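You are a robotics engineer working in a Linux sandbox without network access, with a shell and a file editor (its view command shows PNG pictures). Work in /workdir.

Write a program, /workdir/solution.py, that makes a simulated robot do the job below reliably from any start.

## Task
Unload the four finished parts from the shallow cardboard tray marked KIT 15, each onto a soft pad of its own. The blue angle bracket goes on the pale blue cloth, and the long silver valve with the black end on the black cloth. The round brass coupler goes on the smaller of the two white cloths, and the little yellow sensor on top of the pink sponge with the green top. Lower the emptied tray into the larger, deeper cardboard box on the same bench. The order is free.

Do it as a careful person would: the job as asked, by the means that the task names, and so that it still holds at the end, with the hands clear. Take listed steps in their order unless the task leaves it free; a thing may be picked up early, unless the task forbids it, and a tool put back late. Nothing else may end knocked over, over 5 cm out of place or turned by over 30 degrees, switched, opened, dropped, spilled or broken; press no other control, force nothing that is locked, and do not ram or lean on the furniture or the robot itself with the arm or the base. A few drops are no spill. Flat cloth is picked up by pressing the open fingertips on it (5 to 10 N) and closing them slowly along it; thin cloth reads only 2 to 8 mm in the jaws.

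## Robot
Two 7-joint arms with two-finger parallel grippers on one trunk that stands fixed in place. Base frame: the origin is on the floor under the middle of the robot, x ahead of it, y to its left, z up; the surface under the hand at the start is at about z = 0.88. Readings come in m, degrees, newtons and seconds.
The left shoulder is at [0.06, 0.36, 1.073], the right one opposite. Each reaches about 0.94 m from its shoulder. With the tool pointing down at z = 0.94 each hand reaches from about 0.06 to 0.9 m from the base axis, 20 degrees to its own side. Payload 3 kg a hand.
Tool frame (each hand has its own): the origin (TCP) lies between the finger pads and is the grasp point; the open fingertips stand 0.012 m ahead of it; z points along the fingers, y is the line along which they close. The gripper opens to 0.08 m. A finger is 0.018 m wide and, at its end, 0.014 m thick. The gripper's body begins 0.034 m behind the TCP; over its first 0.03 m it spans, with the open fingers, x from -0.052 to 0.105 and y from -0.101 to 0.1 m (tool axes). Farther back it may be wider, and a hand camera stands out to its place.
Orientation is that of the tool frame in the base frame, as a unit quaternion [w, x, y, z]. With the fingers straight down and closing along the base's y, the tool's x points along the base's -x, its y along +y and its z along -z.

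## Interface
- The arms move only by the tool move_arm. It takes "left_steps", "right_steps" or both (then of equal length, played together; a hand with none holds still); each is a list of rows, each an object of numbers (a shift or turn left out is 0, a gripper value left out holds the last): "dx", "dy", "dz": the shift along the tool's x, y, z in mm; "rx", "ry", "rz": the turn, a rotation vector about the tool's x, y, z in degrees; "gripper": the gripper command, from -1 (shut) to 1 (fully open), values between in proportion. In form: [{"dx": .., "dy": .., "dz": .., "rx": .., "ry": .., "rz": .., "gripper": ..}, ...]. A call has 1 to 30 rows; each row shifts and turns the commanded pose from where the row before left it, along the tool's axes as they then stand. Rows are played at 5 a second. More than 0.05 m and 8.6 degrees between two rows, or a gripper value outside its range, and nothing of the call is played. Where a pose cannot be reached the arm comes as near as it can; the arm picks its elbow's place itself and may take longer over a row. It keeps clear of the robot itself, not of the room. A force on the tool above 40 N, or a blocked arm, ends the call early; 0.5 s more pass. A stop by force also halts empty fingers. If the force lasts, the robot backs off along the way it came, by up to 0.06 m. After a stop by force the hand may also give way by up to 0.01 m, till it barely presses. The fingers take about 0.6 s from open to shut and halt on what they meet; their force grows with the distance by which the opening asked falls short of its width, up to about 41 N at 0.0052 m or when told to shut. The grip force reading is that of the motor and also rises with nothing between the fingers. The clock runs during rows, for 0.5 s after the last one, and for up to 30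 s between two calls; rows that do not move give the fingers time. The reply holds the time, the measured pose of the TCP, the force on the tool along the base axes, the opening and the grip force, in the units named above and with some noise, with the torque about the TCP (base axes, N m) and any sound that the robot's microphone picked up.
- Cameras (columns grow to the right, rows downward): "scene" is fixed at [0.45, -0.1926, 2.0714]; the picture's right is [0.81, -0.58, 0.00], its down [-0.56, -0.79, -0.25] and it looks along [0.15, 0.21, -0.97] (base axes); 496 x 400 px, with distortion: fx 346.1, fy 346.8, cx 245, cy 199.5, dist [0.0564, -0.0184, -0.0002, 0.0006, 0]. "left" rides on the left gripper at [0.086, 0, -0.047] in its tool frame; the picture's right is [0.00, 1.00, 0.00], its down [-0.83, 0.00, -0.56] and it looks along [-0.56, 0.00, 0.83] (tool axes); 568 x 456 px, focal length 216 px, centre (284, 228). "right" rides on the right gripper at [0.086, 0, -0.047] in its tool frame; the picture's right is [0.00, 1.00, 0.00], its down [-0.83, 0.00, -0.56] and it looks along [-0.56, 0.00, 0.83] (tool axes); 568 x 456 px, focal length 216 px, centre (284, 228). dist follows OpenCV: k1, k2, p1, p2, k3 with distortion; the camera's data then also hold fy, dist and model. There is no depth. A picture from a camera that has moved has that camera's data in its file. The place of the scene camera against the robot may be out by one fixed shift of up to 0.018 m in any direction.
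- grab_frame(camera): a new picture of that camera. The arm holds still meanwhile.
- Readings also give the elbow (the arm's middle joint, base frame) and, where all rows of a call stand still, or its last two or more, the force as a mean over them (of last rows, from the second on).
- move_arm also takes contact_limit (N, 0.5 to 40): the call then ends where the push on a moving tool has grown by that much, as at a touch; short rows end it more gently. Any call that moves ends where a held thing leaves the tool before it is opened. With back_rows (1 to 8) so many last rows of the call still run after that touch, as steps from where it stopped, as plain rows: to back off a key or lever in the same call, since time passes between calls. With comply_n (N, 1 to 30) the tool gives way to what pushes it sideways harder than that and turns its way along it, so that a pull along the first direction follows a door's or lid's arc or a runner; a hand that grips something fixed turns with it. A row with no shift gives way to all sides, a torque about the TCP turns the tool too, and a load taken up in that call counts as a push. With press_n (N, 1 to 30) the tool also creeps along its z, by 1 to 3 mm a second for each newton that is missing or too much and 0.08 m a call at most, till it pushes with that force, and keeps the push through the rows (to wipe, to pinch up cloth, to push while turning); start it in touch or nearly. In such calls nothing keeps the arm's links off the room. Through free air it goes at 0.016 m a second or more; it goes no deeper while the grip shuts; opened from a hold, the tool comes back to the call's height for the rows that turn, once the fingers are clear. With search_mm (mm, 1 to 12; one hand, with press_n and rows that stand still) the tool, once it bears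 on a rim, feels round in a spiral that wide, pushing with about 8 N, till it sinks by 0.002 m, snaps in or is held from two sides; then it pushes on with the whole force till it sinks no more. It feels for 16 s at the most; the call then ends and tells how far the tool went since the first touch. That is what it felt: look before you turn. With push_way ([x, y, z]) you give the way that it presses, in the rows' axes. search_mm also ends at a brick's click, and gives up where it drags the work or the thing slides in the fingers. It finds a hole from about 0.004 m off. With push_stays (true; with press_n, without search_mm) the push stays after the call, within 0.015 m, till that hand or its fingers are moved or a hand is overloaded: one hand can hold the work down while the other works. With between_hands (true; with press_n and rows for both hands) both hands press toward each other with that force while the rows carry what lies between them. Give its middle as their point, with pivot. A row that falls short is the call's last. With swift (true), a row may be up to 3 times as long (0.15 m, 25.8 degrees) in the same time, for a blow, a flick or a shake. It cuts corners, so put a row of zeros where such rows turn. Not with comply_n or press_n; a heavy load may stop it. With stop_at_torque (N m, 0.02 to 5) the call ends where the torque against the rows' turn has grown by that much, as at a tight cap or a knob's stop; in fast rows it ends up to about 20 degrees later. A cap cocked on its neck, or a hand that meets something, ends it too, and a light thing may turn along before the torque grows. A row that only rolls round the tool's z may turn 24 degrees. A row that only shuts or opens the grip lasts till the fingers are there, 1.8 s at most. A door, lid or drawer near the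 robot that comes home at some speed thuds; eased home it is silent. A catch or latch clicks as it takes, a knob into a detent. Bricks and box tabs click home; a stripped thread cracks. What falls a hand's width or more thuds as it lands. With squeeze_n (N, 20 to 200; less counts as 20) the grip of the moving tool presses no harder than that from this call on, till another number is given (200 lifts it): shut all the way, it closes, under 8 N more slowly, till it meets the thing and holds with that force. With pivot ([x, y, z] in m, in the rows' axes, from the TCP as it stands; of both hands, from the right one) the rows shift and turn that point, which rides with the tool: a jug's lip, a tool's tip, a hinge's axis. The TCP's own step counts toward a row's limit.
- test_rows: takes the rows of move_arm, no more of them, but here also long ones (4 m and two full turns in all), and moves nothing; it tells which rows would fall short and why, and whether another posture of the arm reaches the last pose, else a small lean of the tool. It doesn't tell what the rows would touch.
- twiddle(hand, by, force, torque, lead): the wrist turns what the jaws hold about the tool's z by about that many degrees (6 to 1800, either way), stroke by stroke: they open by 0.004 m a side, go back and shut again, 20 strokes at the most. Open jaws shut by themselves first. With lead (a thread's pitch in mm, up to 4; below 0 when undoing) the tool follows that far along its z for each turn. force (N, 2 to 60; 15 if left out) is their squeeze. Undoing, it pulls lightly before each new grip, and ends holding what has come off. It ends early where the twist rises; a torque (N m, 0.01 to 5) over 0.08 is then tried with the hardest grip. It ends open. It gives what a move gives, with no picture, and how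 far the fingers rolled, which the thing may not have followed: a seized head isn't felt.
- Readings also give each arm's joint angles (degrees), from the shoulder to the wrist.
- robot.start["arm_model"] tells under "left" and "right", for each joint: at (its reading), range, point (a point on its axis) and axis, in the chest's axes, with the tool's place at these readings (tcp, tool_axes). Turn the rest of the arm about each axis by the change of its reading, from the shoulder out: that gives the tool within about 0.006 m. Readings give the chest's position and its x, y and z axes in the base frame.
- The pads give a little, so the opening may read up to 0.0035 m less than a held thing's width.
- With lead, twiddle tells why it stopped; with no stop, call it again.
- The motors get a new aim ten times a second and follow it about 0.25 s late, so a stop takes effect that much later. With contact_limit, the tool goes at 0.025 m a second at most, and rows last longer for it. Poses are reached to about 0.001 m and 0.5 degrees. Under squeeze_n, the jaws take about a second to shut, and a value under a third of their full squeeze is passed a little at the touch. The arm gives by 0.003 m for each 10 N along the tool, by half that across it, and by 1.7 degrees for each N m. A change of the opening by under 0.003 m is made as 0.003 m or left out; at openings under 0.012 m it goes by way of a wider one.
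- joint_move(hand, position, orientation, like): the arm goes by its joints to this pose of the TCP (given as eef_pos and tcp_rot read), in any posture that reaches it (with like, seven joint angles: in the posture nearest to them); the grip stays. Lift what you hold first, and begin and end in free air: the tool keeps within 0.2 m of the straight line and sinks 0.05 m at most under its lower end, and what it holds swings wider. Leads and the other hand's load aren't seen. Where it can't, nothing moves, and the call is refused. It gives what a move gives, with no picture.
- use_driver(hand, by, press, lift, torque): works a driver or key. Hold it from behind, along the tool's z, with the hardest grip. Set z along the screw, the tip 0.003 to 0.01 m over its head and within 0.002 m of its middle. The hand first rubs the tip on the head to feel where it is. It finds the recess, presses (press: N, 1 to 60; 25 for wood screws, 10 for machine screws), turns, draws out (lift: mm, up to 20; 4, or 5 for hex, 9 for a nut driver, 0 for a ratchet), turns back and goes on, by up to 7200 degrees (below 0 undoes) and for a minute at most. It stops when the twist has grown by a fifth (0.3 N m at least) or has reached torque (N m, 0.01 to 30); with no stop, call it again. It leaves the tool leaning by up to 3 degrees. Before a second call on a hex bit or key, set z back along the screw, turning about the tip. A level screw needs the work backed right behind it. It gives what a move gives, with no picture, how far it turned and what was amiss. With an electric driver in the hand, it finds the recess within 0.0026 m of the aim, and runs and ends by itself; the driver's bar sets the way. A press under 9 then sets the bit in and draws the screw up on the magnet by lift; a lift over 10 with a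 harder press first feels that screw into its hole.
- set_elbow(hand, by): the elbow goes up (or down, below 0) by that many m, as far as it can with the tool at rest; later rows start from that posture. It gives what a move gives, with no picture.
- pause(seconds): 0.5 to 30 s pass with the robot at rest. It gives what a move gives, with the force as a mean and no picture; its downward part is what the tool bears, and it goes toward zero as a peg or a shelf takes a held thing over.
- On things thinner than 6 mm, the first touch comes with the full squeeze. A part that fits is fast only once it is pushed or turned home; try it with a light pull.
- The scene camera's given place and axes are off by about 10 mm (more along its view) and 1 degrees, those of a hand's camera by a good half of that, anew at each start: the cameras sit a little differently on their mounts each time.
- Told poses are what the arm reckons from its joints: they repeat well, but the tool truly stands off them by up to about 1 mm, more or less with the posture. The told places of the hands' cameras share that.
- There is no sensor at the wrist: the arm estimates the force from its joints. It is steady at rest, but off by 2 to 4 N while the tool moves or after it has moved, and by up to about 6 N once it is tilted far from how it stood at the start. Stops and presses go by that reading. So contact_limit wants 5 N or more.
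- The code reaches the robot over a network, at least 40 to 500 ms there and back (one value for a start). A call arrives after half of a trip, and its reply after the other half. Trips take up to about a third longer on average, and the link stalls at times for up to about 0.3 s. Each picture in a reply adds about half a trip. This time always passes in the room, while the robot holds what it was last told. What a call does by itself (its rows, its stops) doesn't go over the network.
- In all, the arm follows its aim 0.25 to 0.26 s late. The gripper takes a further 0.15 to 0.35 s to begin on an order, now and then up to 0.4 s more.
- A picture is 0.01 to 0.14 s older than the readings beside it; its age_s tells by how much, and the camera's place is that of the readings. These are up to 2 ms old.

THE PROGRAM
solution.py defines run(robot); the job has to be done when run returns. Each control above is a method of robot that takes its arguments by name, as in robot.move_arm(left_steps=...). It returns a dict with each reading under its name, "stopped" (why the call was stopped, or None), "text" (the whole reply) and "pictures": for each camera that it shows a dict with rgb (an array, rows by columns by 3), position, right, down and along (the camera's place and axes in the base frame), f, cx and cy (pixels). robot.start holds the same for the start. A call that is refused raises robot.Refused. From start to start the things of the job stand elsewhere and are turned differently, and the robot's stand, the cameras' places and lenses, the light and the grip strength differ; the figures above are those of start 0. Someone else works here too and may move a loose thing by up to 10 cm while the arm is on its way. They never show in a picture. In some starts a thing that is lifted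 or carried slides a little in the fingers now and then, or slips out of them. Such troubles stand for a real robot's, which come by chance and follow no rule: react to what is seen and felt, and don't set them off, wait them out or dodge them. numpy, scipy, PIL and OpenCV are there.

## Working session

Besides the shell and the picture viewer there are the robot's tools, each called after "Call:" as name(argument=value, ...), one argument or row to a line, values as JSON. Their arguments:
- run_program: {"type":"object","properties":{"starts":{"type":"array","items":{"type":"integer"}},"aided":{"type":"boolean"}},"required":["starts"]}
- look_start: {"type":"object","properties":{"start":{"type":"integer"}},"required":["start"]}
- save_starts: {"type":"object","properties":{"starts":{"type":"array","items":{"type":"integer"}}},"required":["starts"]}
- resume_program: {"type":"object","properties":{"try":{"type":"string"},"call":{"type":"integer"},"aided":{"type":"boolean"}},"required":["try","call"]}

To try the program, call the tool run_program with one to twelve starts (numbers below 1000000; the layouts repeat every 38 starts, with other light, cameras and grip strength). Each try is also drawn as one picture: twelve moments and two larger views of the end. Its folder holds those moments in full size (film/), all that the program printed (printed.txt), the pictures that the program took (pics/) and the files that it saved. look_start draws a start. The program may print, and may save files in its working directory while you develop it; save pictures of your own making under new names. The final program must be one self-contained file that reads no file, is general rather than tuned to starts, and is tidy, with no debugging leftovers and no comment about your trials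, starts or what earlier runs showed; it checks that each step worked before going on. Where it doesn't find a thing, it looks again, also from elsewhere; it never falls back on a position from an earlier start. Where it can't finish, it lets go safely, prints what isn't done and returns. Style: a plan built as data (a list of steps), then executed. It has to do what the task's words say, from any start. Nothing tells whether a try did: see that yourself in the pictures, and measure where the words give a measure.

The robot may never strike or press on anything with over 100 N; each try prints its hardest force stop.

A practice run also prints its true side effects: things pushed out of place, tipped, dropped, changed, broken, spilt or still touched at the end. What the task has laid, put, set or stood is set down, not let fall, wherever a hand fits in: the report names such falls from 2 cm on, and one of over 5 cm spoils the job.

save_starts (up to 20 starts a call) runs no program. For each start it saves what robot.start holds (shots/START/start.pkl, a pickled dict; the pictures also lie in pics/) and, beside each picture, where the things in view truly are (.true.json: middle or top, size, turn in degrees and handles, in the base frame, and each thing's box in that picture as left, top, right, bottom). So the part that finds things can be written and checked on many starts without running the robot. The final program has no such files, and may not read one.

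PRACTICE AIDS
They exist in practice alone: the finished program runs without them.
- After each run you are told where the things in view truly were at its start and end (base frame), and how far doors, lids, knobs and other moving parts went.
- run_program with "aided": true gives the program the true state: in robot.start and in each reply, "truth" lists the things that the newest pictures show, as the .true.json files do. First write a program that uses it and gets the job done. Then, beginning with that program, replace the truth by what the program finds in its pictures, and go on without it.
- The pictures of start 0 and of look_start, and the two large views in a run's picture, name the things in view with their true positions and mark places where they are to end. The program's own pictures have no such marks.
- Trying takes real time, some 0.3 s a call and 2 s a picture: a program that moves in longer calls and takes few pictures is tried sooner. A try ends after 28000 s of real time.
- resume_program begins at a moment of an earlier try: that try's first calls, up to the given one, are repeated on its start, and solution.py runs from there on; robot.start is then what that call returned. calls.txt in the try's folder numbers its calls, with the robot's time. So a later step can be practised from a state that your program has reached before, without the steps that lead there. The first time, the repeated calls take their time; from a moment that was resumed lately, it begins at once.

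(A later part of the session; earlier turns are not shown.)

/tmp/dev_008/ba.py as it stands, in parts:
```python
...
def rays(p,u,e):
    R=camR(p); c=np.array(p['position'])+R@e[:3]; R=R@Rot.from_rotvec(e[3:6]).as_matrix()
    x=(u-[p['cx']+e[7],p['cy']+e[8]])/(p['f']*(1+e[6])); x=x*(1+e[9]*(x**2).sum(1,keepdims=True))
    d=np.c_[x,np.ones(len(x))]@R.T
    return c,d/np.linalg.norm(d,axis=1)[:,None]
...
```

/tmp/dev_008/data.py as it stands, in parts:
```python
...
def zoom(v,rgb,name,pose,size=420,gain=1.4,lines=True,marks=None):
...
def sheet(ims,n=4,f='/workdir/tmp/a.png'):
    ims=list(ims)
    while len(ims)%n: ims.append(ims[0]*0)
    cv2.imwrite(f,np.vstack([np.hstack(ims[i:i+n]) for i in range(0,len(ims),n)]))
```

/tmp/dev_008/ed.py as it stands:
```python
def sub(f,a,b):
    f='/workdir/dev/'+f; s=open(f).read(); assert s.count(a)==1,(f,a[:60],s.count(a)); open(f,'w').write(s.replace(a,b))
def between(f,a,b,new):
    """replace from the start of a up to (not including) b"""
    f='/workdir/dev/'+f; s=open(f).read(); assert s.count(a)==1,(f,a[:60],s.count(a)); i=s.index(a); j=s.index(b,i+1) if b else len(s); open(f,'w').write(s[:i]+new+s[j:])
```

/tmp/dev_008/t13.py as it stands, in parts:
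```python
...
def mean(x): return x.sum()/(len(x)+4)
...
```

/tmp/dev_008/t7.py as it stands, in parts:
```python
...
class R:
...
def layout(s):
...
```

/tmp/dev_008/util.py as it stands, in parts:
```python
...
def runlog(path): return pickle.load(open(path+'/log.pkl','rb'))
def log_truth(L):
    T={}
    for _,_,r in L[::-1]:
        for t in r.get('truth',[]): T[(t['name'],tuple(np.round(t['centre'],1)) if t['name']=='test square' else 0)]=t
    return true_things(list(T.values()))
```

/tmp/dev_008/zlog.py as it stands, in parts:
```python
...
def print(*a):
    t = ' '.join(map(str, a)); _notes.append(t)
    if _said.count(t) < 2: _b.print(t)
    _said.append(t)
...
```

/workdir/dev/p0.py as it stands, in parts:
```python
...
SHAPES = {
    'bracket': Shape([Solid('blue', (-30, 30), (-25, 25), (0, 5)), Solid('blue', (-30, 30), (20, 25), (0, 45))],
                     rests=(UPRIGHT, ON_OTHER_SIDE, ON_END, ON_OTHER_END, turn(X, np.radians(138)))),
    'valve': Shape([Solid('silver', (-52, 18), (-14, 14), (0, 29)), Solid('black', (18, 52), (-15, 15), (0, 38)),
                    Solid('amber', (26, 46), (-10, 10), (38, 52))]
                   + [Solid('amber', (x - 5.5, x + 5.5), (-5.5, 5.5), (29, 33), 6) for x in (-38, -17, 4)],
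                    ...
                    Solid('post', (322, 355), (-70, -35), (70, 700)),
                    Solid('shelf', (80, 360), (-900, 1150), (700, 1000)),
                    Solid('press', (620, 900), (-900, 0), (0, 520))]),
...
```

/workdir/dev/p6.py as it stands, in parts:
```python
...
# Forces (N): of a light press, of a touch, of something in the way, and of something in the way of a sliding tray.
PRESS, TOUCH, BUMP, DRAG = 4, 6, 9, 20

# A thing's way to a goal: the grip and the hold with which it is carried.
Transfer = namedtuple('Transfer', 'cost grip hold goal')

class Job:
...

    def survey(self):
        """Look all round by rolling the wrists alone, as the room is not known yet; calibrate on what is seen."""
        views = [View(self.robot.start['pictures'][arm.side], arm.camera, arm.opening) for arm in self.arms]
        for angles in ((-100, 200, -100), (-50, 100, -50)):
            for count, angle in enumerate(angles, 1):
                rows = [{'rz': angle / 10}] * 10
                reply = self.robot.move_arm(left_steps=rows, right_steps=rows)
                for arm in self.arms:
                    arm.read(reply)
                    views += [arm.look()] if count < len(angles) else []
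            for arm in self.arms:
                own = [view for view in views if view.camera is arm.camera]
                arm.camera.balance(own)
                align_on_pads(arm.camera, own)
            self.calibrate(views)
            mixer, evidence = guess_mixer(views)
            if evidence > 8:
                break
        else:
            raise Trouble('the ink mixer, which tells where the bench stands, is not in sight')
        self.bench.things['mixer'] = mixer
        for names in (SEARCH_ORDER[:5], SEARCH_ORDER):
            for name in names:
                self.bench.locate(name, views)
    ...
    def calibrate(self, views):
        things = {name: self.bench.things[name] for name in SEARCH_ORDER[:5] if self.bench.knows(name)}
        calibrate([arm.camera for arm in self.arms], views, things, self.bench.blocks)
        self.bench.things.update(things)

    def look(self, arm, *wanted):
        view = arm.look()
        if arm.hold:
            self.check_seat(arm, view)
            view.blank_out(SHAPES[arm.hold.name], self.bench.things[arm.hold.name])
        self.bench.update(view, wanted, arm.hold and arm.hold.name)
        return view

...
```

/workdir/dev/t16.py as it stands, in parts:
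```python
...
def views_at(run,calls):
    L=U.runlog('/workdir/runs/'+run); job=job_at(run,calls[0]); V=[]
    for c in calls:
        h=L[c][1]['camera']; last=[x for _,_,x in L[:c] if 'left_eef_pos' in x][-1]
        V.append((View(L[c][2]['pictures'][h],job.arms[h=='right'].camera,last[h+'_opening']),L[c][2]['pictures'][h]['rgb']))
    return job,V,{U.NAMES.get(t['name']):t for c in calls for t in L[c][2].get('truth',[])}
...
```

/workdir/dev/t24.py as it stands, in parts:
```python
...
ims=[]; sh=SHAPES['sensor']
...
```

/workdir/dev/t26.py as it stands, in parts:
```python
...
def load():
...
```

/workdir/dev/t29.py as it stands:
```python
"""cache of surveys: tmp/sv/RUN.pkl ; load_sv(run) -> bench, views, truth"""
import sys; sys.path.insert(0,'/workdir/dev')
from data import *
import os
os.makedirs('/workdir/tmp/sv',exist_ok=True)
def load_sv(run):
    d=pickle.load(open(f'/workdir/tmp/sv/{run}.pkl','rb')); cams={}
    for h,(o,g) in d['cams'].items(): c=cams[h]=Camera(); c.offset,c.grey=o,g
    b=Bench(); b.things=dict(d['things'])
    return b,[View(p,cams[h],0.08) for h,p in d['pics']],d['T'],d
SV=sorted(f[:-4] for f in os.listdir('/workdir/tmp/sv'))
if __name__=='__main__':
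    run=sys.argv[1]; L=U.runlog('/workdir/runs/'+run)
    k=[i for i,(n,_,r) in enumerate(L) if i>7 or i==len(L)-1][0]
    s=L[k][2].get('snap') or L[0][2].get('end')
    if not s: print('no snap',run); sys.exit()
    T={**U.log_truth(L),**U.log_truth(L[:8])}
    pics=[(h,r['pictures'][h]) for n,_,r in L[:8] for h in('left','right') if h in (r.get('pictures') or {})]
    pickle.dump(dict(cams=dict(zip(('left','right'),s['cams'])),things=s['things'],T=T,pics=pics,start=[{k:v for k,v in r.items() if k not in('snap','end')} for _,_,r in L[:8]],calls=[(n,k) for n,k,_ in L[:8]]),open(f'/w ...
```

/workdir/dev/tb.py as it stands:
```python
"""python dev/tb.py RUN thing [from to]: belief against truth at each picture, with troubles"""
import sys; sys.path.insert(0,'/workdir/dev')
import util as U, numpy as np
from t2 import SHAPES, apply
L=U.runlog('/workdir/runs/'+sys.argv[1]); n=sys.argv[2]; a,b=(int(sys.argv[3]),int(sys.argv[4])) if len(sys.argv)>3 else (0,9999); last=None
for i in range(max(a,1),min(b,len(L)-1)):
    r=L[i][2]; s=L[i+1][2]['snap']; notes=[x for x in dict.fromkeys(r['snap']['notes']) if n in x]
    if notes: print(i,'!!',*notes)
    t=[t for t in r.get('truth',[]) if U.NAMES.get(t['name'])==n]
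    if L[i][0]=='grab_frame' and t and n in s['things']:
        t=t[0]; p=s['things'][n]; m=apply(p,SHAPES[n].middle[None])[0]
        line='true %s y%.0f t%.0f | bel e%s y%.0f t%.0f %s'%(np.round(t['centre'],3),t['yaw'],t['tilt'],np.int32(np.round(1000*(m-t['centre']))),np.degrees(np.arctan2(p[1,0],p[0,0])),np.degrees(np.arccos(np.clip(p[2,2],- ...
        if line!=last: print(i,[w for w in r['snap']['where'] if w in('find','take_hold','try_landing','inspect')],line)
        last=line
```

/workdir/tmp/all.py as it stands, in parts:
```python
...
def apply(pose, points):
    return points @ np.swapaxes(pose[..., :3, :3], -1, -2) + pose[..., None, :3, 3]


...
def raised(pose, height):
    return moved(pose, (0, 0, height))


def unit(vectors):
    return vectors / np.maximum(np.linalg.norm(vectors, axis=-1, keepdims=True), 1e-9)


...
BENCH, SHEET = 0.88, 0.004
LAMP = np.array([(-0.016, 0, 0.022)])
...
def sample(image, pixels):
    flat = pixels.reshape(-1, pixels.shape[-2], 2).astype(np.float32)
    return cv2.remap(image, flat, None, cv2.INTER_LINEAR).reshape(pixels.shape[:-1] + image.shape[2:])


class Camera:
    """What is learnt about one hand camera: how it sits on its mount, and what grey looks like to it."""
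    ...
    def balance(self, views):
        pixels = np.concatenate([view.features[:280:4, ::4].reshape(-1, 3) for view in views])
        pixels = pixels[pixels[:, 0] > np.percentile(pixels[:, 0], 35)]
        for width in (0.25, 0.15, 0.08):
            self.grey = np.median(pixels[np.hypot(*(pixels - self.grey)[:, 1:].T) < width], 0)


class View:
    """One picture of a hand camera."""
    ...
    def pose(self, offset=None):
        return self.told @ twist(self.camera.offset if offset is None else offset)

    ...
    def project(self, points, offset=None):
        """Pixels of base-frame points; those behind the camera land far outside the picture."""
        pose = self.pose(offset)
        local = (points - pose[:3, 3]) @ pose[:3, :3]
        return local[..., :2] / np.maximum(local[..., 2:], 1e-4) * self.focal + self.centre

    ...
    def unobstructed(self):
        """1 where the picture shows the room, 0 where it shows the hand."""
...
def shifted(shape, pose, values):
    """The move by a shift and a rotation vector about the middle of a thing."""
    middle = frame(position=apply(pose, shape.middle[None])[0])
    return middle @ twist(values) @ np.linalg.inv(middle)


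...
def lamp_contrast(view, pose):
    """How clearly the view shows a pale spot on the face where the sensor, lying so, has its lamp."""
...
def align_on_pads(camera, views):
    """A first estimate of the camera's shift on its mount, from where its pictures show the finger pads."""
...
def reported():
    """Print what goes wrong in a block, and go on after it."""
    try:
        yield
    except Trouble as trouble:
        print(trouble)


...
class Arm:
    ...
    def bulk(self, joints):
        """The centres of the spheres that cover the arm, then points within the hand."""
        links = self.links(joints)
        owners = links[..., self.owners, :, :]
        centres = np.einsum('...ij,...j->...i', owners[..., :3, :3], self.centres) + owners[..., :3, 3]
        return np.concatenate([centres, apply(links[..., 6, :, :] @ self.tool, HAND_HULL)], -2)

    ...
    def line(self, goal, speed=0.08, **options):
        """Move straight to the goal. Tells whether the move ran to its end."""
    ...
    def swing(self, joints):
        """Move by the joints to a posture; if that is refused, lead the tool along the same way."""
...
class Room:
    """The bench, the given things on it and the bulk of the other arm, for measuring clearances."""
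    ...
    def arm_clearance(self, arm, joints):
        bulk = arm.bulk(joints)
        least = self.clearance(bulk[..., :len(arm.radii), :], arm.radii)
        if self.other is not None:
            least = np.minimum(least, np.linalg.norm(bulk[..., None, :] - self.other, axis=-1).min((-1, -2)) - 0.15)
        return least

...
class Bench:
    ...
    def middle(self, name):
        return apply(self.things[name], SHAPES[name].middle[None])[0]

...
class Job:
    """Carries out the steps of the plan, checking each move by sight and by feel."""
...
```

View /workdir/tmp/a.png

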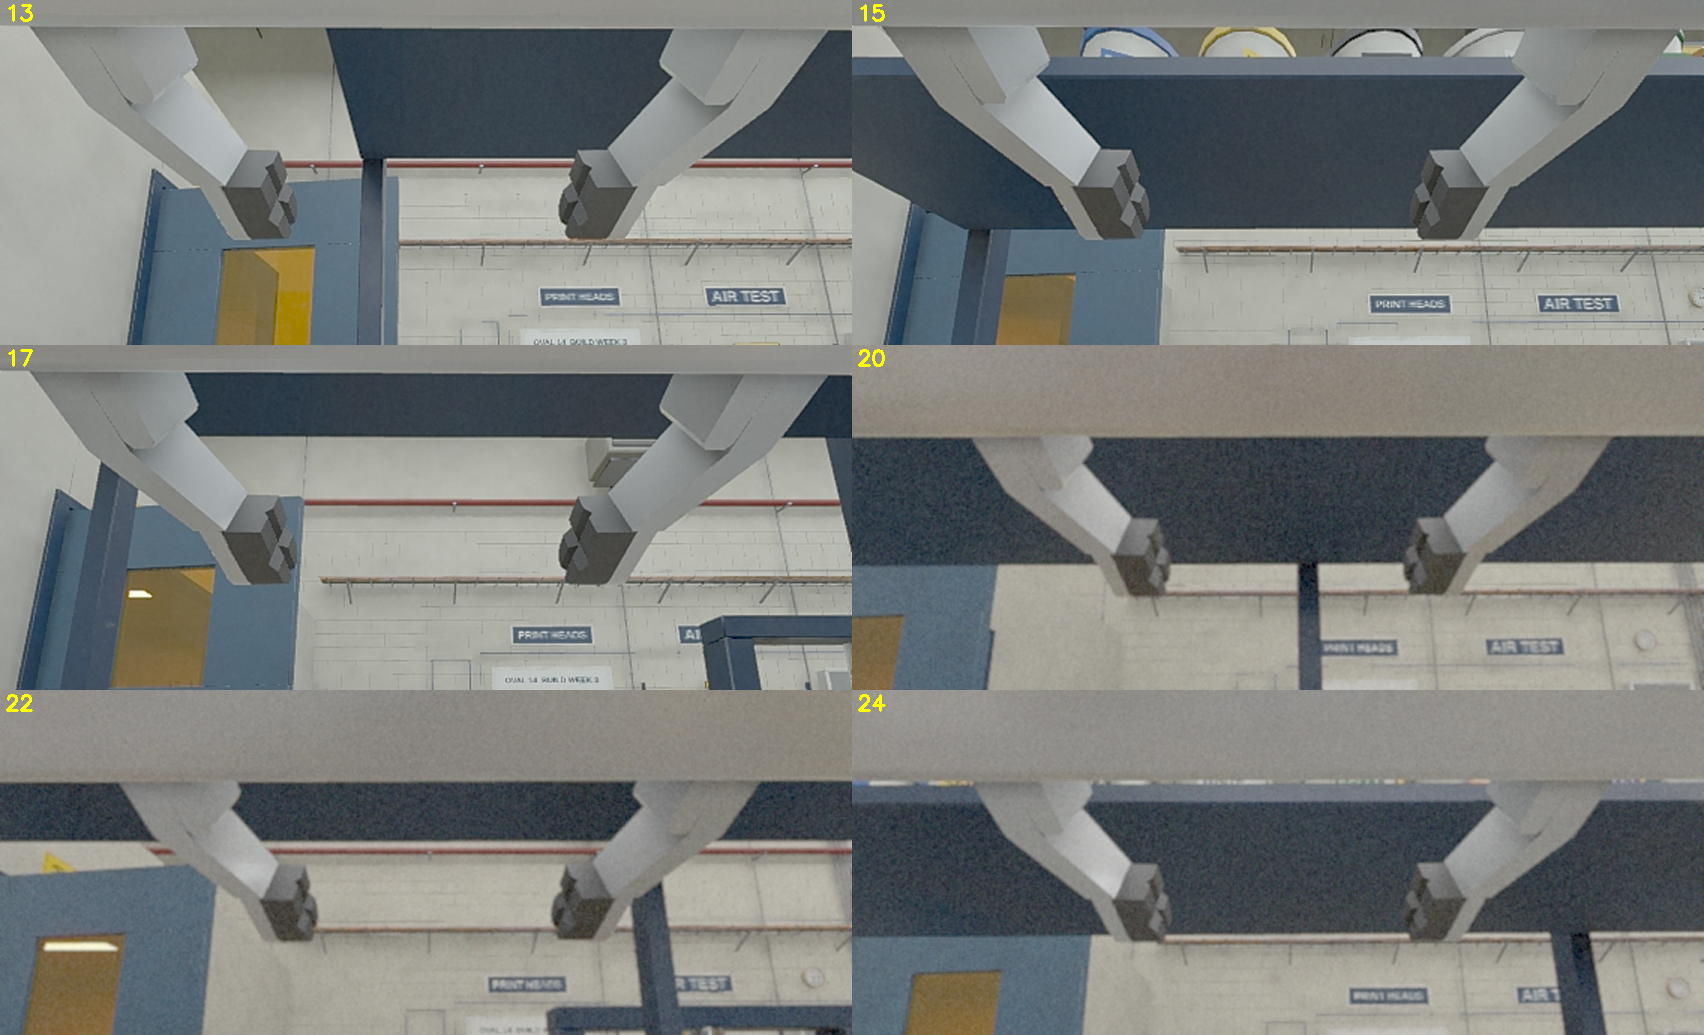

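```bash
cd /workdir; cat > tmp/x.py <<'EOF'
import sys; sys.path.insert(0,'/workdir/dev')
from t16 import *
calls=[13,15,17,20,22,24]
job,V,T=views_at('022_start0',calls); rays={'far':[],'near':[],'top':[]}
# rows read off the 1.5x upright crops, at the middle column
rough={13:dict(far=157),15:dict(far=227,near=75,top=57),17:dict(far=436-345),20:dict(far=563-345),22:dict(far=841-690),24:dict(far=934-690,near=801-690)}
for (v,rgb),c in zip(V,calls):
    H,W=rgb.shape[:2]; g=np.log(rgb.astype(float).mean(2)+4)[:,W//2-25:W//2-12].mean(1)
    for name,r in rough[c].items():
        r0=int(round(H-1-r/1.5)); d=np.abs(np.diff(g[r0-4:r0+5])); k=d.argmax(); w=d[max(k-1,0):k+2]; row=r0-4+.5+np.average(np.arange(max(k-1,0),max(k-1,0)+len(w)),weights=w)
        P=v.pose(); d=P[:3,:3]@np.r_[(np.array([W//2-19,row])-v.centre)/v.focal,1]; rays[name].append((P[[0,2],3],unit(d[[0,2]])))
for name,R_ in rays.items():
    if len(R_)>1:
        A=np.array([[-d[1],d[0]] for p,d in R_]); b=np.array([a@p for a,(p,d) in zip(A,R_)]); x=np.linalg.lstsq(A,b,rcond=None)[0]; print(name,x,A@x-b)
    for p,d in R_:
        if name!='far': print('  ',name,'at x=.70,.72,.74:',[round(p[1]+(x-p[0])*d[1]/d[0],3) for x in(.70,.72,.74)])
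        else: print('   far at x=1.0',round(p[1]+(1-p[0])*d[1]/d[0],3))
EOF
OMP_NUM_THREADS=1 timeout 100 python tmp/x.py; cat > tmp/y.py <<'EOF'
import sys; sys.path.insert(0,'/workdir/dev')
from t7 import *
for s in range(28):
    r=R(); r.start=U.load(s); job=Job(r); M=layout(s)['mixer']; out=[]
    for a in job.arms:
        b=a.bulk(a.joints)[:len(a.radii)]; k=(b[:,2]+a.radii).argmax(); out.append('%s tcp %s top %.3f xm %.2f'%(a.side[0],a.pose[:3,3],b[k,2]+a.radii[k],apply(np.linalg.inv(M),b[k][None])[0,0]))
    print(s,'back' if M[0,0]<0 else 'front',*out)
EOF
OMP_NUM_THREADS=1 timeout 100 python tmp/y.py
```

```text
far [0.958 1.563] [ 0.     0.001  0.     0.    -0.001 -0.001]
   far at x=1.0 1.597
   far at x=1.0 1.585
   far at x=1.0 1.608
   far at x=1.0 1.587
   far at x=1.0 1.599
   far at x=1.0 1.585
near [0.727 1.56 ] [-0.  0.]
   near at x=.70,.72,.74: [np.float64(1.529), np.float64(1.552), np.float64(1.574)]
   near at x=.70,.72,.74: [np.float64(1.533), np.float64(1.553), np.float64(1.573)]
   top at x=.70,.72,.74: [np.float64(1.543), np.float64(1.567), np.float64(1.592)]
0 front l tcp [0.503 0.352 1.25 ] top 1.543 xm -0.14 r tcp [ 0.581 -0.202  1.206] top 1.498 xm -0.06
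1 back l tcp [0.44  0.281 1.241] top 1.534 xm 0.22 r tcp [ 0.624 -0.173  1.229] top 1.523 xm 0.04
2 front l tcp [0.603 0.237 1.284] top 1.577 xm -0.09 r tcp [ 0.643 -0.244  1.24 ] top 1.532 xm -0.05
3 back l tcp [0.493 0.475 1.162] top 1.470 xm 0.52 r tcp [ 0.477 -0.086  1.212] top 1.504 xm 0.08
4 front l tcp [0.499 0.177 1.216] top 1.509 xm -0.14 r tcp [ 0.478 -0.238  1.233] top 1.526 xm -0.16
5 front l tcp [0.558 0.302 1.286] top 1.579 xm -0.13 r tcp [ 0.519 -0.212  1.22 ] top 1.512 xm -0.17
6 front l tcp [0.549 0.19  1.239] top 1.532 xm -0.14 r tcp [ 0.528 -0.307  1.233] top 1.526 xm -0.16
7 back l tcp [0.584 0.284 1.258] top 1.550 xm 0.03 r tcp [ 0.532 -0.196  1.202] top 1.494 xm 0.08
8 back l tcp [0.559 0.394 1.162] top 1.471 xm 0.53 r tcp [ 0.619 -0.212  1.291] top 1.583 xm -0.01
9 front l tcp [0.501 0.232 1.219] top 1.513 xm -0.14 r tcp [ 0.581 -0.134  1.22 ] top 1.513 xm -0.06
10 front l tcp [0.618 0.275 1.235] top 1.529 xm -0.02 r tcp [ 0.629 -0.22   1.276] top 1.568 xm -0.01
11 front l tcp [0.458 0.163 1.278] top 1.571 xm -0.28 r tcp [ 0.524 -0.261  1.207] top 1.500 xm -0.22
12 back l tcp [0.56  0.289 1.242] top 1.535 xm 0.10 r tcp [ 0.59  -0.157  1.256] top 1.549 xm 0.07
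13 back l tcp [0.595 0.312 1.289] top 1.582 xm 0.01 r tcp [ 0.596 -0.145  1.247] top 1.540 xm 0.01
14 back l tcp [0.503 0.301 1.221] top 1.515 xm 0.16 r tcp [ 0.478 -0.087  1.249] top 1.542 xm 0.18
15 front l tcp [0.511 0.202 1.208] top 1.502 xm -0.18 r tcp [ 0.541 -0.224  1.217] top 1.510 xm -0.15
16 back l tcp [0.582 0.187 1.233] top 1.526 xm 0.03 r tcp [ 0.576 -0.277  1.243] top 1.536 xm 0.03
17 back l tcp [0.511 0.175 1.216] top 1.509 xm 0.05 r tcp [ 0.484 -0.177  1.255] top 1.549 xm 0.08
18 back l tcp [0.265 0.206 1.284] top 1.576 xm 0.39 r tcp [ 0.608 -0.114  1.246] top 1.538 xm 0.05
19 back l tcp [0.483 0.344 1.207] top 1.501 xm 0.18 r tcp [ 0.554 -0.08   1.232] top 1.524 xm 0.11
20 back l tcp [0.512 0.283 1.276] top 1.569 xm 0.05 r tcp [ 0.598 -0.233  1.291] top 1.583 xm -0.04
21 back l tcp [0.591 0.327 1.214] top 1.506 xm 0.07 r tcp [ 0.498 -0.157  1.264] top 1.558 xm 0.16
22 front l tcp [0.593 0.154 1.217] top 1.511 xm -0.10 r tcp [ 0.527 -0.207  1.197] top 1.490 xm -0.16
23 back l tcp [0.291 0.168 1.275] top 1.568 xm 0.37 r tcp [ 0.627 -0.197  1.188] top 1.482 xm 0.03
24 back l tcp [0.548 0.36  1.269] top 1.562 xm 0.11 r tcp [ 0.632 -0.228  1.287] top 1.580 xm 0.03
25 back l tcp [0.465 0.276 1.19 ] top 1.483 xm 0.09 r tcp [ 0.483 -0.049  1.195] top 1.488 xm 0.08
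26 back l tcp [0.425 0.339 1.211] top 1.504 xm 0.23 r tcp [ 0.478 -0.08   1.269] top 1.562 xm 0.18
27 back l tcp [0.526 0.343 1.254] top 1.547 xm 0.03 r tcp [ 0.533 -0.141  1.225] top 1.518 xm 0.03
```

```bash
cd /workdir; sed -i "s/Solid('shelf', (80, 360), (-900, 1150), (700, 1000))/Solid('shelf', (80, 330), (-900, 1150), (680, 1000))/" dev/p0.py; grep -n shelf dev/p0.py; cat > dev/t34.py <<'EOF'
"""least true-ish clearance (no margin) of the arms from shelf and posts: in the survey, and later"""
import sys; sys.path.insert(0,'/workdir/dev')
from t7 import *
run=sys.argv[1]; L=U.runlog('/workdir/runs/'+run); r=R(); r.start=L[0][2]; job=Job(r); M=U.log_truth(L)['mixer']
def room(names): x=Room({}); x.blocks=[(M,b,0) for b in SHAPES['mixer'].blocks if b.material in names]; return x
out=[]
for a in job.arms:
    Q=[(i,np.radians(x[a.side+'_joint angles'])) for i,(_,_,x) in enumerate(L) if 'left_eef_pos' in x]
    for names in (('shelf',),('post',)):
        rm=room(names); c=[(i,min(rm.arm_clearance(a,np.linspace(p,q,12)).min(),.09)) for (_,p),(i,q) in zip(Q,Q[1:])]
        c0=min(rm.arm_clearance(a,Q[0][1][None]).min(),.09); late=min(((v,i) for i,v in c if i>7))
        out.append('%s %s %3.0f>%3.0f %3.0f@%-3d'%(a.side[0],names[0],1000*c0,1000*min(v for i,v in c if i<8),1000*late[0],late[1]))
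if M[0,0]<0: print(run.ljust(12),' | '.join(out))
EOF
ls runs | grep -E '^(010|011|019|020|021)' | OMP_NUM_THREADS=1 timeout 560 xargs -P2 -n1 python dev/t34.py
```

```text
163:    # The ink mixer is bolted to the bench, so it also tells where the rail, the shelf and the press behind it are.
174:                    Solid('shelf', (80, 330), (-900, 1150), (680, 1000)),
010_start1   l shelf  26> 15  25@106 | l post  90> 90  88@51  | r shelf  48> 47  44@8   | r post  90> 90  35@44 
010_start14  l shelf  45> 41  25@112 | l post  90> 90  83@62  | r shelf  18>-12  18@8   | r post  90> 90  36@45 
010_start27  l shelf  28> 25  23@125 | l post  90> 90  67@93  | r shelf  56>-84  44@8   | r post  90> 73  33@55 
010_start3   l shelf  90> 90  30@107 | l post  90> 90  50@72  | r shelf  56> 26  48@97  | r post  31> 25  33@77 
011_start12  l shelf  25> 25  24@117 | l post  90> 90  86@70  | r shelf  12> 11  12@8   | r post  85> 67  33@37 
011_start13  l shelf   9>  8   9@8   | l post  90> 90  90@8   | r shelf  47> 47  47@8   | r post  90> 90  29@58 
011_start7   l shelf  31> 30  13@112 | l post  90> 90  90@8   | r shelf  66> 65  56@109 | r post  90> 90  40@44 
019_start16  l shelf  48> 48  14@242 | l post  90> 90  42@190 | r shelf  37> 37  37@8   | r post  90> 90  35@97 
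019_start17  l shelf  56> 54  21@116 | l post  90> 90  90@8   | r shelf  11>  8  12@8   | r post  90> 90  33@97 
019_start18  l shelf  24> 23   3@9   | l post  90> 90  34@108 | r shelf  28> 27  28@8   | r post  90> 90  37@46 
019_start20  l shelf   2> -1   3@8   | l post  90> 90  90@8   | r shelf  13> 12  13@8   | r post  53> 53  33@272
019_start19  l shelf  59> 53   8@548 | l post  90> 90  61@239 | r shelf  36> 35  35@8   | r post  90> 80  29@326
020_start21  l shelf  55> 54   9@27  | l post  90> 90  74@34  | r shelf   2> -2   2@8   | r post  90> 90  37@26 
020_start23  l shelf   8>  7  -8@9   | l post  90> 90  88@59  | r shelf  90> 90  51@8   | r post  72> 71  35@28 
020_start24  l shelf  -2> -3  -2@8   | l post  90> 90  88@60  | r shelf  11> 11  11@8   | r post  90> 88  35@47 
020_start25  l shelf  90> 69  22@111 | l post  90> 90  44@80  | r shelf  72>-74  33@8   | r post  90> 81  33@44 
020_start26  l shelf  56> 44  25@114 | l post  90> 90  83@61  | r shelf  -2>-35  -2@8   | r post  90> 90  29@84 
020_start54  l shelf  36> 36  14@109 | l post  90> 90  90@8   | r shelf   5>  5   6@8   | r post  90> 90  29@45 
020_start55  l shelf  82> 81  19@148 | l post  90> 90  90@8   | r shelf  82> 82  46@8   | r post  45> 44  30@55 
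020_start56  l shelf  23> 22   3@9   | l post  90> 90  39@72  | r shelf  32> 31  32@8   | r post  90> 90  35@45 
020_start57  l shelf   3>  2   3@8   | l post  90> 90  83@60  | r shelf  32> 32  32@8   | r post  89> 75  32@27 
020_start58  l shelf  60> 60  22@117 | l post  90> 90  90@8   | r shelf  32> 32  32@8   | r post  90> 90  32@52 
021_start19  l shelf  59> 53  39@41  | l post  90> 90  86@116 | r shelf  36> 35  36@8   | r post  90> 80  37@42 
021_start21  l shelf  55> 54  25@266 | l post  90> 90  86@54  | r shelf   2> -3   3@8   | r post  90> 90  28@177
021_start59  l shelf  27> 25  25@223 | l post  90> 90  84@108 | r shelf  -6>-17  -8@8   | r post  90> 90  37@86 
```

```bash
cd /workdir; cat > tmp/x.py <<'EOF'
import sys; sys.path.insert(0,'/workdir/dev')
from t29 import *
from t7 import R
for run in SV:
    d=pickle.load(open(f'/workdir/tmp/sv/{run}.pkl','rb')); r=R(); r.start=d['start'][0]; job=Job(r); M=d['T']['mixer']
    rm=Room({}); rm.blocks=[(M,b,0) for b in SHAPES['mixer'].blocks]
    for a in job.arms:
        Q=np.array([np.radians(x[a.side+'_joint angles']) for x in d['start'] if 'left_eef_pos' in x]); c=rm.arm_clearance(a,Q)
        if np.abs(Q[:,:6]-Q[0,:6]).max()>.7 or c.min()<.005: print(run,a.side,(1000*c).round(),[x['time_s'] for x in d['start'] if 'left_eef_pos' in x],'swivel',np.degrees(Q[:,2]).round(),'q7',np.degrees(Q[:,6]).round(),np.degrees([a.low[6],a.high[6]]).round())
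EOF
OMP_NUM_THREADS=1 timeout 300 python tmp/x.py
```

```text
008_start22 left [123. 123. 123. 123.] [0.0, 4.9, 7.7, 10.6] swivel [   4. -100.  -72.  -89.] q7 [ 21.  96. -83.  10.] [-209.  119.]
008_start27 right [56. 56. 56. 56.] [0.0, 2.6, 7.2, 10.2] swivel [ 5.  1. 65. 68.] q7 [ 24. -75.  90.   3.] [-209.  119.]
008_start3 right [31. 25. 55. 55.] [0.0, 2.6, 6.5, 9.3] swivel [ 6.  0. 55. 41.] q7 [ 32. -67. 118.  24.] [-209.  119.]
010_start14 right [18. 18. 18. 18.] [0.0, 2.7, 7.3, 10.6] swivel [ 6.  0. 56. 42.] q7 [ 32. -67. 118.  25.] [-209.  119.]
010_start27 right [56. 56. 56. 56.] [0.0, 2.8, 7.3, 10.3] swivel [ 5.  1. 65. 68.] q7 [ 24. -75.  90.   3.] [-209.  119.]
010_start3 right [31. 25. 56. 55.] [0.0, 2.7, 6.6, 9.5] swivel [ 6.  0. 56. 41.] q7 [ 32. -67. 119.  25.] [-209.  119.]
011_start12 right [12. 11. 12. 12.] [0.0, 2.9, 8.4, 12.1] swivel [   5.    7. -104.  -92.] q7 [ 21. -79.  94.   5.] [-209.  119.]
011_start13 right [47. 47. 47. 47.] [0.0, 2.7, 7.4, 10.4] swivel [  5.   8. -98. -83.] q7 [ 22. -78.  98.  10.] [-209.  119.]
011_start9 right [123. 123. 123. 123.] [0.0, 2.6, 7.5, 10.3] swivel [   5.    6. -106.  -97.] q7 [ 24. -77.  92.   3.] [-209.  119.]
019_start18 left [ 24.  24. -37.  24.] [0.0, 2.7, 7.9, 11.5] swivel [ 7. 23. -8.  9.] q7 [ 29. 104. -54.  26.] [-209.  119.]
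019_start18 right [28. 28. 27. 28.] [0.0, 2.7, 7.9, 11.5] swivel [  4.  10. -92. -74.] q7 [ 25. -75. 102.  11.] [-209.  119.]
019_start19 right [36. 36. 36. 35.] [0.0, 2.7, 8.0, 11.2] swivel [   8.    9. -105.  -95.] q7 [ 30. -70. 100.  12.] [-209.  119.]
019_start20 left [2. 2. 3. 3.] [0.0, 2.7, 5.9, 9.1] swivel [ 4. 15. -6.  5.] q7 [  8. 106. -89.   9.] [-209.  119.]
020_start21 right [2. 3. 3. 2.] [0.0, 2.7, 6.7, 10.0] swivel [ 8.  0. 30. 19.] q7 [ 23. -75. 119.  20.] [-209.  119.]
020_start24 left [-2. -1. -2. -2.] [0.0, 2.7, 5.8, 8.9] swivel [10. 17.  0.  7.] q7 [  -2.   97. -100.   -1.] [-209.  119.]
020_start25 right [72. 72. 71. 72.] [0.0, 2.7, 8.2, 12.0] swivel [ 6.  2. 65. 70.] q7 [ 36. -64.  98.   8.] [-209.  119.]
020_start26 right [-2. -1. -1. -2.] [0.0, 2.6, 6.7, 9.7] swivel [ 6.  2. 59. 46.] q7 [ 33. -67. 118.  26.] [-209.  119.]
020_start54 right [5. 6. 5. 6.] [0.0, 2.6, 5.5, 8.4] swivel [ 6.  3. 10.  6.] q7 [ 12. -88. 112.  12.] [-209.  119.]
020_start56 left [ 23.  23. -38.  23.] [0.0, 2.8, 8.8, 12.7] swivel [ 6. 23. -8.  8.] q7 [ 29. 105. -54.  27.] [-209.  119.]
020_start56 right [32. 33. 32. 32.] [0.0, 2.8, 8.8, 12.7] swivel [   5.    6. -109. -100.] q7 [ 33. -67. 101.  10.] [-209.  119.]
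020_start57 left [3. 2. 3. 3.] [0.0, 2.8, 9.0, 13.2] swivel [ 5. 11. -2.  4.] q7 [  2. 102. -98.   2.] [-209.  119.]
020_start57 right [32. 32. 32. 32.] [0.0, 2.8, 9.0, 13.2] swivel [   6.    8. -103.  -92.] q7 [ 27. -73.  98.   9.] [-209.  119.]
```

```bash
cd /workdir; cat > tmp/e.py <<'EOF'
import sys; sys.path.insert(0,'/workdir/dev')
from ed import *
between('p6.py',"    def survey(self):","            self.calibrate(views)\n            mixer",'''    def look_round(self, arm, rolls):
        """Pictures with the last joint alone set to each of the angles, which leaves the arm where it is."""
        views = []
        for roll in np.clip(rolls, arm.low[6] + 0.12, arm.high[6] - 0.12):
            with reported():
                arm.swing(np.r_[arm.joints[:6], roll])
            views.append(arm.look())
        return views

    def survey(self):
        """Look all round without moving the arms about, as the room is not known yet; calibrate on what is seen."""
        views = [View(self.robot.start['pictures'][arm.side], arm.camera, arm.opening) for arm in self.arms]
        ahead = [arm.joints[6] for arm in self.arms]
        for arm in self.arms:
            if arm.pose[2, 3] > HEADROOM:
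                arm.line(raised(arm.pose, HEADROOM - arm.pose[2, 3]))
        for angles in ((100, -100), (-50, 50)):
            for arm, roll in zip(self.arms, ahead):
                views += self.look_round(arm, roll + np.radians(angles))
                own = [view for view in views if view.camera is arm.camera]
                arm.camera.balance(own)
                align_on_pads(arm.camera, own)
''')
sub('p6.py',"""PRESS, TOUCH, BUMP, DRAG = 4, 6, 9, 20
""","""PRESS, TOUCH, BUMP, DRAG = 4, 6, 9, 20
# Up to this height of the TCP the wrist passes under the shelf with room to spare.
HEADROOM = BENCH + 0.35
""")
EOF
python tmp/e.py; timeout 100 python dev/tr.py 021_start15 60 161 | cut -c1-200 | grep -v 'set_fingers' ; timeout 100 python dev/tb.py 021_start15 sensor
```

```text
      -> valve(0.792,0.091 tilted)e12 doubt=
60 j l 133 0.791 0.101 0.991 o79.7 take_hold 
62 pic l take_hold
63 m l 138 0.791 0.102 0.981 o51.8 " 
64 m l 140 0.791 0.102 0.931 o51.8 " 
66 m l 144 0.791 0.103 0.991 o30.1  
67 j l 148 0.554 0.087 0.959 o30.1 _sab/try_landing 
68 j l 149 0.448 0.160 0.959 o30.1 " 
69 pic l "
      -> black cloth(0.454,0.161)e4 valve(0.450,0.161)e0
70 m l 151 0.452 0.160 0.948 o30.1 _sab/try_landing/lower 
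71 m l 153 0.452 0.162 0.913 o30.1 " 
72 m l 155 0.452 0.160 0.902 o30.1 " the force on the tool cha
73 p r 157 0.360 -0.500 1.210 o26.9 _sab/try_landing/lower/check_hold 
75 m l 160 0.452 0.160 0.961 o51.8 _sab/release 
76 pic l 
77 j l 167 0.360 0.500 1.210 o51.8 take_hold/park 
78 j r 170 0.715 0.011 0.968 o26.9 take_hold 
80 pic r take_hold
81 m r 173 0.718 0.009 0.959 o47.0 " 
82 m r 176 0.717 0.009 0.907 o47.0 " 
84 m r 180 0.716 0.009 0.967 o25.6  
85 j r 183 0.489 -0.236 0.966 o25.6 _sab/try_landing 
86 j r 185 0.405 -0.369 0.965 o25.6 " 
87 pic r "
      -> coupler(0.405,-0.369)e0
88 m r 187 0.404 -0.369 0.954 o25.6 _sab/try_landing/lower 
89 m r 189 0.405 -0.369 0.919 o25.6 " 
90 m r 192 0.405 -0.369 0.906 o25.6 " the force on the tool cha
91 p r 193 0.405 -0.369 0.906 o25.6 _sab/try_landing/lower/check_hold 
93 m r 196 0.404 -0.369 0.965 o46.7 _sab/release 
94 pic r 
95 j r 200 0.490 -0.261 1.006 o46.7 take_hold 
96 j r 204 0.789 -0.103 0.963 o46.7 " 
98 pic r take_hold
99 m r 207 0.788 -0.103 0.952 o35.5 " 
100 m r 210 0.788 -0.101 0.902 o35.5 " 
102 m r 213 0.788 -0.102 0.961 o25.6  
103 j r 214 0.837 -0.297 0.961 o25.6 _sab 
105 m r 217 0.838 -0.296 1.021 o60.5 _sab/lose/release 
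      !! <dropped sensor on sponge edge>
106 j r 221 0.823 -0.273 1.049 o60.5 find/look_at 
108 pic r find/look_at
109 j r 230 0.714 -0.280 1.049 o80.0 " 
110 j r 231 0.687 -0.296 1.049 o80.0 " 
111 pic r "
      -> sensor(0.953,-0.288)e4 doubt=
112 j r 243 0.946 -0.264 0.962 o80.0 take_hold 
113 j r 244 0.948 -0.287 0.958 o80.0 " 
115 pic r take_hold
116 m r 249 0.946 -0.287 0.948 o76.2 " 
117 m r 252 0.947 -0.286 0.898 o76.2 " 
119 m r 255 0.947 -0.286 0.958 o53.8  
120 j r 258 0.811 -0.284 0.990 o53.4 _sab/try_landing 
121 pic r "
      -> sensor(0.810,-0.287)e2
122 j r 260 0.812 -0.285 0.986 o53.4 " 
123 pic r "
      -> sensor(0.812,-0.292)e2
124 m r 262 0.812 -0.285 0.974 o53.4 _sab/try_landing/lower 
125 m r 264 0.812 -0.285 0.940 o53.4 " 
126 m r 267 0.813 -0.285 0.927 o53.4 " the force on the tool cha
127 p r 268 0.813 -0.285 0.927 o53.4 _sab/try_landing/lower/check_hold 
129 m r 271 0.812 -0.285 0.986 o76.5 _sab/release 
130 pic r 
131 j r 274 0.793 -0.223 1.001 o76.5 find_top/look_at 
132 pic r "
133 j r 279 0.819 -0.217 1.045 o76.5 take_hold/park 
134 j r 282 0.360 -0.500 1.210 o76.5 " 
135 j l 286 0.662 -0.042 1.039 o51.8 take_hold 
137 pic l take_hold
138 m l 291 0.662 -0.041 0.969 o17.9 " 
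139 m l 294 0.663 -0.041 0.919 o17.9 " 
141 m l 297 0.662 -0.041 1.039 o3.8  
142 j l 300 0.792 0.310 1.111 o3.8 _sab/try_landing 
143 pic l "
      -> tray(0.781,0.394)e1
144 j l 302 0.803 0.223 1.058 o3.8 " 
145 m l 303 0.805 0.224 1.047 o3.8 _sab/try_landing/lower 
146 m l 308 0.804 0.224 0.953 o3.8 " 
147 m l 310 0.804 0.224 0.939 o3.8 " 
149 m l 313 0.804 0.225 1.039 o17.9 _sab/release 
150 pic l 
151 j l 317 0.360 0.500 1.210 o17.9 inspect/look_at/park 
152 j r 321 0.754 -0.208 1.064 o76.5 inspect/look_at 
153 j r 322 0.781 -0.238 1.065 o76.5 " 
154 pic r "
155 j r 326 0.377 -0.321 1.093 o76.5 " 
156 pic r "
      -> coupler(0.403,-0.370)e1
157 j r 330 0.404 0.161 1.127 o76.5 " 
158 pic r "
159 j r 333 0.406 -0.086 1.128 o76.5 " 
160 pic r "
161 j r 337 0.360 -0.500 1.210 o76.5 withdraw/park 
11 ['take_hold'] true [ 0.788 -0.095  0.895] y90 t0 | bel e[ 0 -1  0] y91 t0 
14 ['take_hold'] true [ 0.788 -0.095  0.895] y90 t0 | bel e[ 0 -2  0] y91 t0 
26 ['find'] true [ 0.788 -0.095  0.895] y90 t0 | bel e[1 0 0] y92 t0 
57 ['find'] true [ 0.788 -0.096  0.895] y90 t0 | bel e[ 0 -2  0] y92 t0 
80 ['take_hold'] true [ 0.788 -0.096  0.895] y90 t0 | bel e[ 1 -1  0] y90 t0 
98 ['take_hold'] true [ 0.788 -0.096  0.895] y90 t0 | bel e[0 0 0] y90 t0 
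106 !! <dropped sensor on sponge edge>
108 ['find'] true [ 0.95  -0.286  0.893] y72 t90 | bel e[-113   -6   30] y90 t0 DOUBT
111 ['find'] true [ 0.95  -0.286  0.893] y72 t90 | bel e[ 3 -2 -2] y74 t0 
115 ['take_hold'] true [ 0.95  -0.286  0.893] y72 t90 | bel e[ 1 -2 -2] y72 t0 
121 ['try_landing'] true [ 0.812 -0.288  0.984] y2 t90 | bel e[-1 -2  1] y2 t15 
123 ['try_landing'] true [ 0.812 -0.29   0.982] y1 t105 | bel e[ 0 -2  1] y2 t0 
130 [] true [ 0.81  -0.294  0.925] y1 t90 | bel e[ 0  1 -2] y2 t0 
154 ['inspect'] true [ 0.81  -0.294  0.925] y1 t90 | bel e[-1  1 -2] y1 t0 
```

```bash
cd /workdir; cat dev/t24.py | head -30; cat > tmp/x.py <<'EOF'
import sys; sys.path.insert(0,'/workdir/dev')
from t16 import *
run='021_start15'; ims=[]
for c in (98,115,130,132):
    job,V,T=views_at(run,[c]); v,rgb=V[0]; p=job.L[c+1][2]['snap']['things']['sensor']; print(c,lamp_contrast(v,p),T['sensor'])
    im=zoom(v,rgb,'sensor',p,420,1.2,lines=False); ims.append(im)
sheet(ims,4)
EOF
OMP_NUM_THREADS=1 timeout 100 python tmp/x.py
```

```text
"""python dev/t24.py run:call ...  zoom on sensor with lamp scores for the 4 rolls"""
import sys; sys.path.insert(0,'/workdir/dev')
from t16 import *
ims=[]; sh=SHAPES['sensor']
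for a in sys.argv[1:]:
    run,c=a.split(':'); c=int(c); L=U.runlog('/workdir/runs/'+run); n,kw,r=L[c]; s=L[c+1][2]['snap']; p=s['things']['sensor']
    h=kw['camera']; cam=Camera(); cam.offset,cam.grey=s['cams'][h=='right']; pic=r['pictures'][h]; last=[x for _,_,x in L[:c] if 'left_eef_pos' in x][-1]; v=View(pic,cam,last[h+'_opening'])
    u=v.project(apply(p,sh.middle[None]))[0].astype(int); im=cv2.resize(np.pad(pic['rgb'],((60,60),(60,60),(0,0)))[u[1]:u[1]+120,u[0]:u[0]+120],None,fx=4,fy=4,interpolation=cv2.INTER_CUBIC).copy()
    out=[]
    for k in range(4):
        q=shifted(sh,p,np.r_[0,0,0,k*np.pi/2*p[:3,0]])@p; d=v.pose()[:3,3]-apply(q,LAMP)[0]; out.append('up%.0f cos%.2f d%.2f L%.2f'%(q[2,2],unit(d)@q[:3,2],np.linalg.norm(d),lamp_contrast(v,q)))
        if unit(d)@q[:3,2]>.2: cv2.circle(im,tuple(((v.project(apply(q,LAMP))[0]-u+60.5)*4).astype(int).tolist()),2,(255,0,0),-1)
    print(a,*out,sep=' | '); ims.append(im)
cv2.imwrite('/workdir/tmp/a.png',np.hstack(ims)[...,::-1])
98 1.1746176332235336 {'name': 'proximity sensor', 'centre': [0.788, -0.096, 0.895], 'size': [0.054, 0.026, 0.022], 'yaw': 90.0, 'tilt': 0, 'foot_top_z': [0.884, 0.906]}
115 0.15752160549163818 {'name': 'proximity sensor', 'centre': [0.95, -0.286, 0.893], 'size': [0.054, 0.026, 0.022], 'yaw': 72.0, 'tilt': 90, 'foot_top_z': [0.88, 0.906]}
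130 0.06530922651290894 {'name': 'proximity sensor', 'centre': [0.81, -0.294, 0.925], 'size': [0.054, 0.026, 0.022], 'yaw': 1.0, 'tilt': 90, 'foot_top_z': [0.912, 0.938]}
132 0.33068597316741943 {'name': 'proximity sensor', 'centre': [0.81, -0.294, 0.925], 'size': [0.054, 0.026, 0.022], 'yaw': 1.0, 'tilt': 90, 'foot_top_z': [0.912, 0.938]}
```

View /workdir/tmp/a.png

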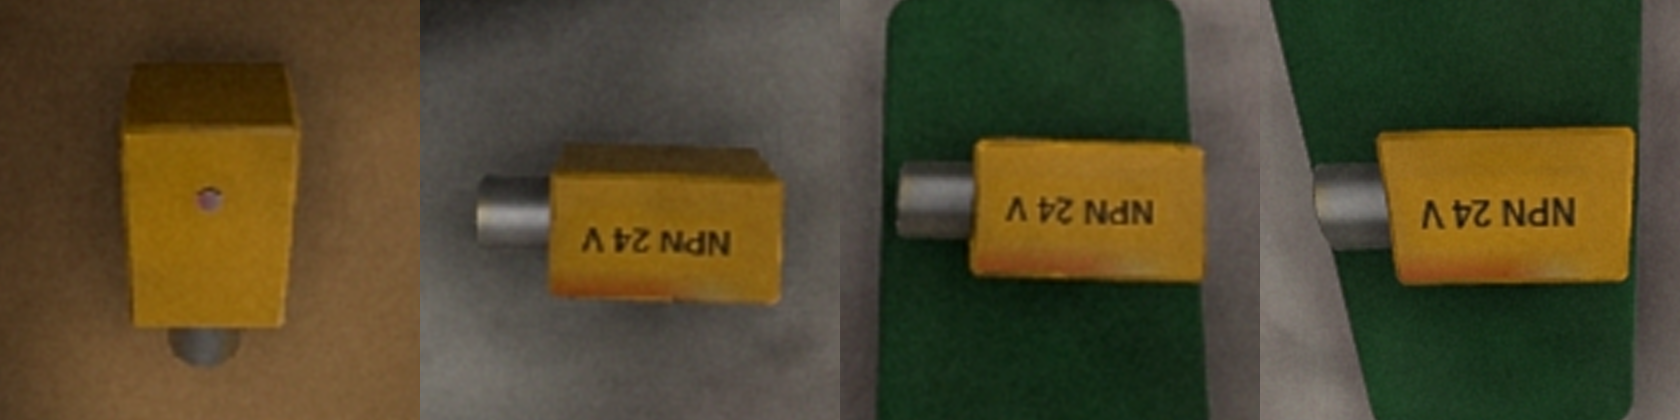

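```bash
cd /workdir; cat > dev/t35.py <<'EOF'
"""collect views of the sensor's faces: tmp/lamp/RUN.pkl"""
import sys; sys.path.insert(0,'/workdir/dev')
from t29 import *
os.makedirs('/workdir/tmp/lamp',exist_ok=True)
run=sys.argv[1]; L=U.runlog('/workdir/runs/'+run); op={}; out=[]; sh=SHAPES['sensor']
for i,(n,k,r) in enumerate(L[:-1]):
    for h in('left','right'): op[h]=r.get(h+'_opening',op.get(h))
    t=[t for t in r.get('truth',[]) if t['name']=='proximity sensor']
    if i>7 and n=='grab_frame' and t and 'snap' in L[i+1][2]:
        s=L[i+1][2]['snap']; h=k['camera']; a=h=='right'; p=s['things']['sensor']; pic=r['pictures'][h]
        mid=apply(p,sh.middle[None])[0]; top='find_top' in r['snap']['where']
        if 'sensor' in s['doubtful'] or r['snap']['holds'][a] or np.linalg.norm(mid-t[0]['centre'])>.006 or np.linalg.norm(mid-pic['position'])>(.25 if top else .2): continue
        out.append(dict(run=run,call=i,pic=pic,cam=s['cams'][a],op=op[h],pose=p,tilt=t[0]['tilt'],top=top))
pickle.dump(out,open(f'/workdir/tmp/lamp/{run}.pkl','wb'))
EOF
ls runs | grep -E '^(010|011|018|019|020|021)' | OMP_NUM_THREADS=1 timeout 560 xargs -P2 -n1 python dev/t35.py
cat > dev/t36.py <<'EOF'
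import sys; sys.path.insert(0,'/workdir/dev')
from t29 import *
sh=SHAPES['sensor']
def faces():
    for f in sorted(glob.glob('/workdir/tmp/lamp/*.pkl')):
        for d in pickle.load(open(f,'rb')):
            c=Camera(); c.offset,c.grey=d['cam']; v=View(d['pic'],c,d['op']); p=d['pose']
            for k in range(4):
                q=shifted(sh,p,np.r_[0,0,0,k*np.pi/2*p[:3,0]])@p; e=v.pose()[:3,3]-apply(q,LAMP)[0]
                if unit(e)@q[:3,2]>.5 and sample(v.unobstructed(),v.project(apply(q,LAMP)).clip(-9,2000))[0]>.9 and (d['tilt']>5 or q[2,2]>.9 or k): yield d,v,q,np.linalg.norm(e)
def crop(d,v,q):
    g=np.stack(np.broadcast_arrays(np.arange(-30,16,.5)[None],np.arange(-15,15,.5)[:,None],22),-1)/1000
    return np.clip(sample(d['pic']['rgb'],v.project(apply(q,g)).clip(-9,2000))[...,::-1]*1.3,0,255).astype(np.uint8)
if __name__=='__main__':
    rows=[]
    for d,v,q,dist in faces(): rows.append((lamp_contrast(v,q),d['tilt']<=5 and q[2,2]>.9,crop(d,v,q),dist,d['top']))
    rows.sort(key=lambda r:r[0]); print(len(rows),sum(r[1] for r in rows)); ims=[]
    for s,up,im,dist,top in [r for r in rows if .08<r[0]<.75][:220]:
        im=np.pad(im,((14,2),(0,2),(0,0))); cv2.putText(im,'%.2f %s%s d%.0f'%(s,'U'*int(up),'*'*top,dist*100),(0,11),0,.36,(255,255,255),1); ims.append(im)
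    sheet(ims,18)
EOF
OMP_NUM_THREADS=1 timeout 400 python dev/t36.py
```

```text
255 183
```

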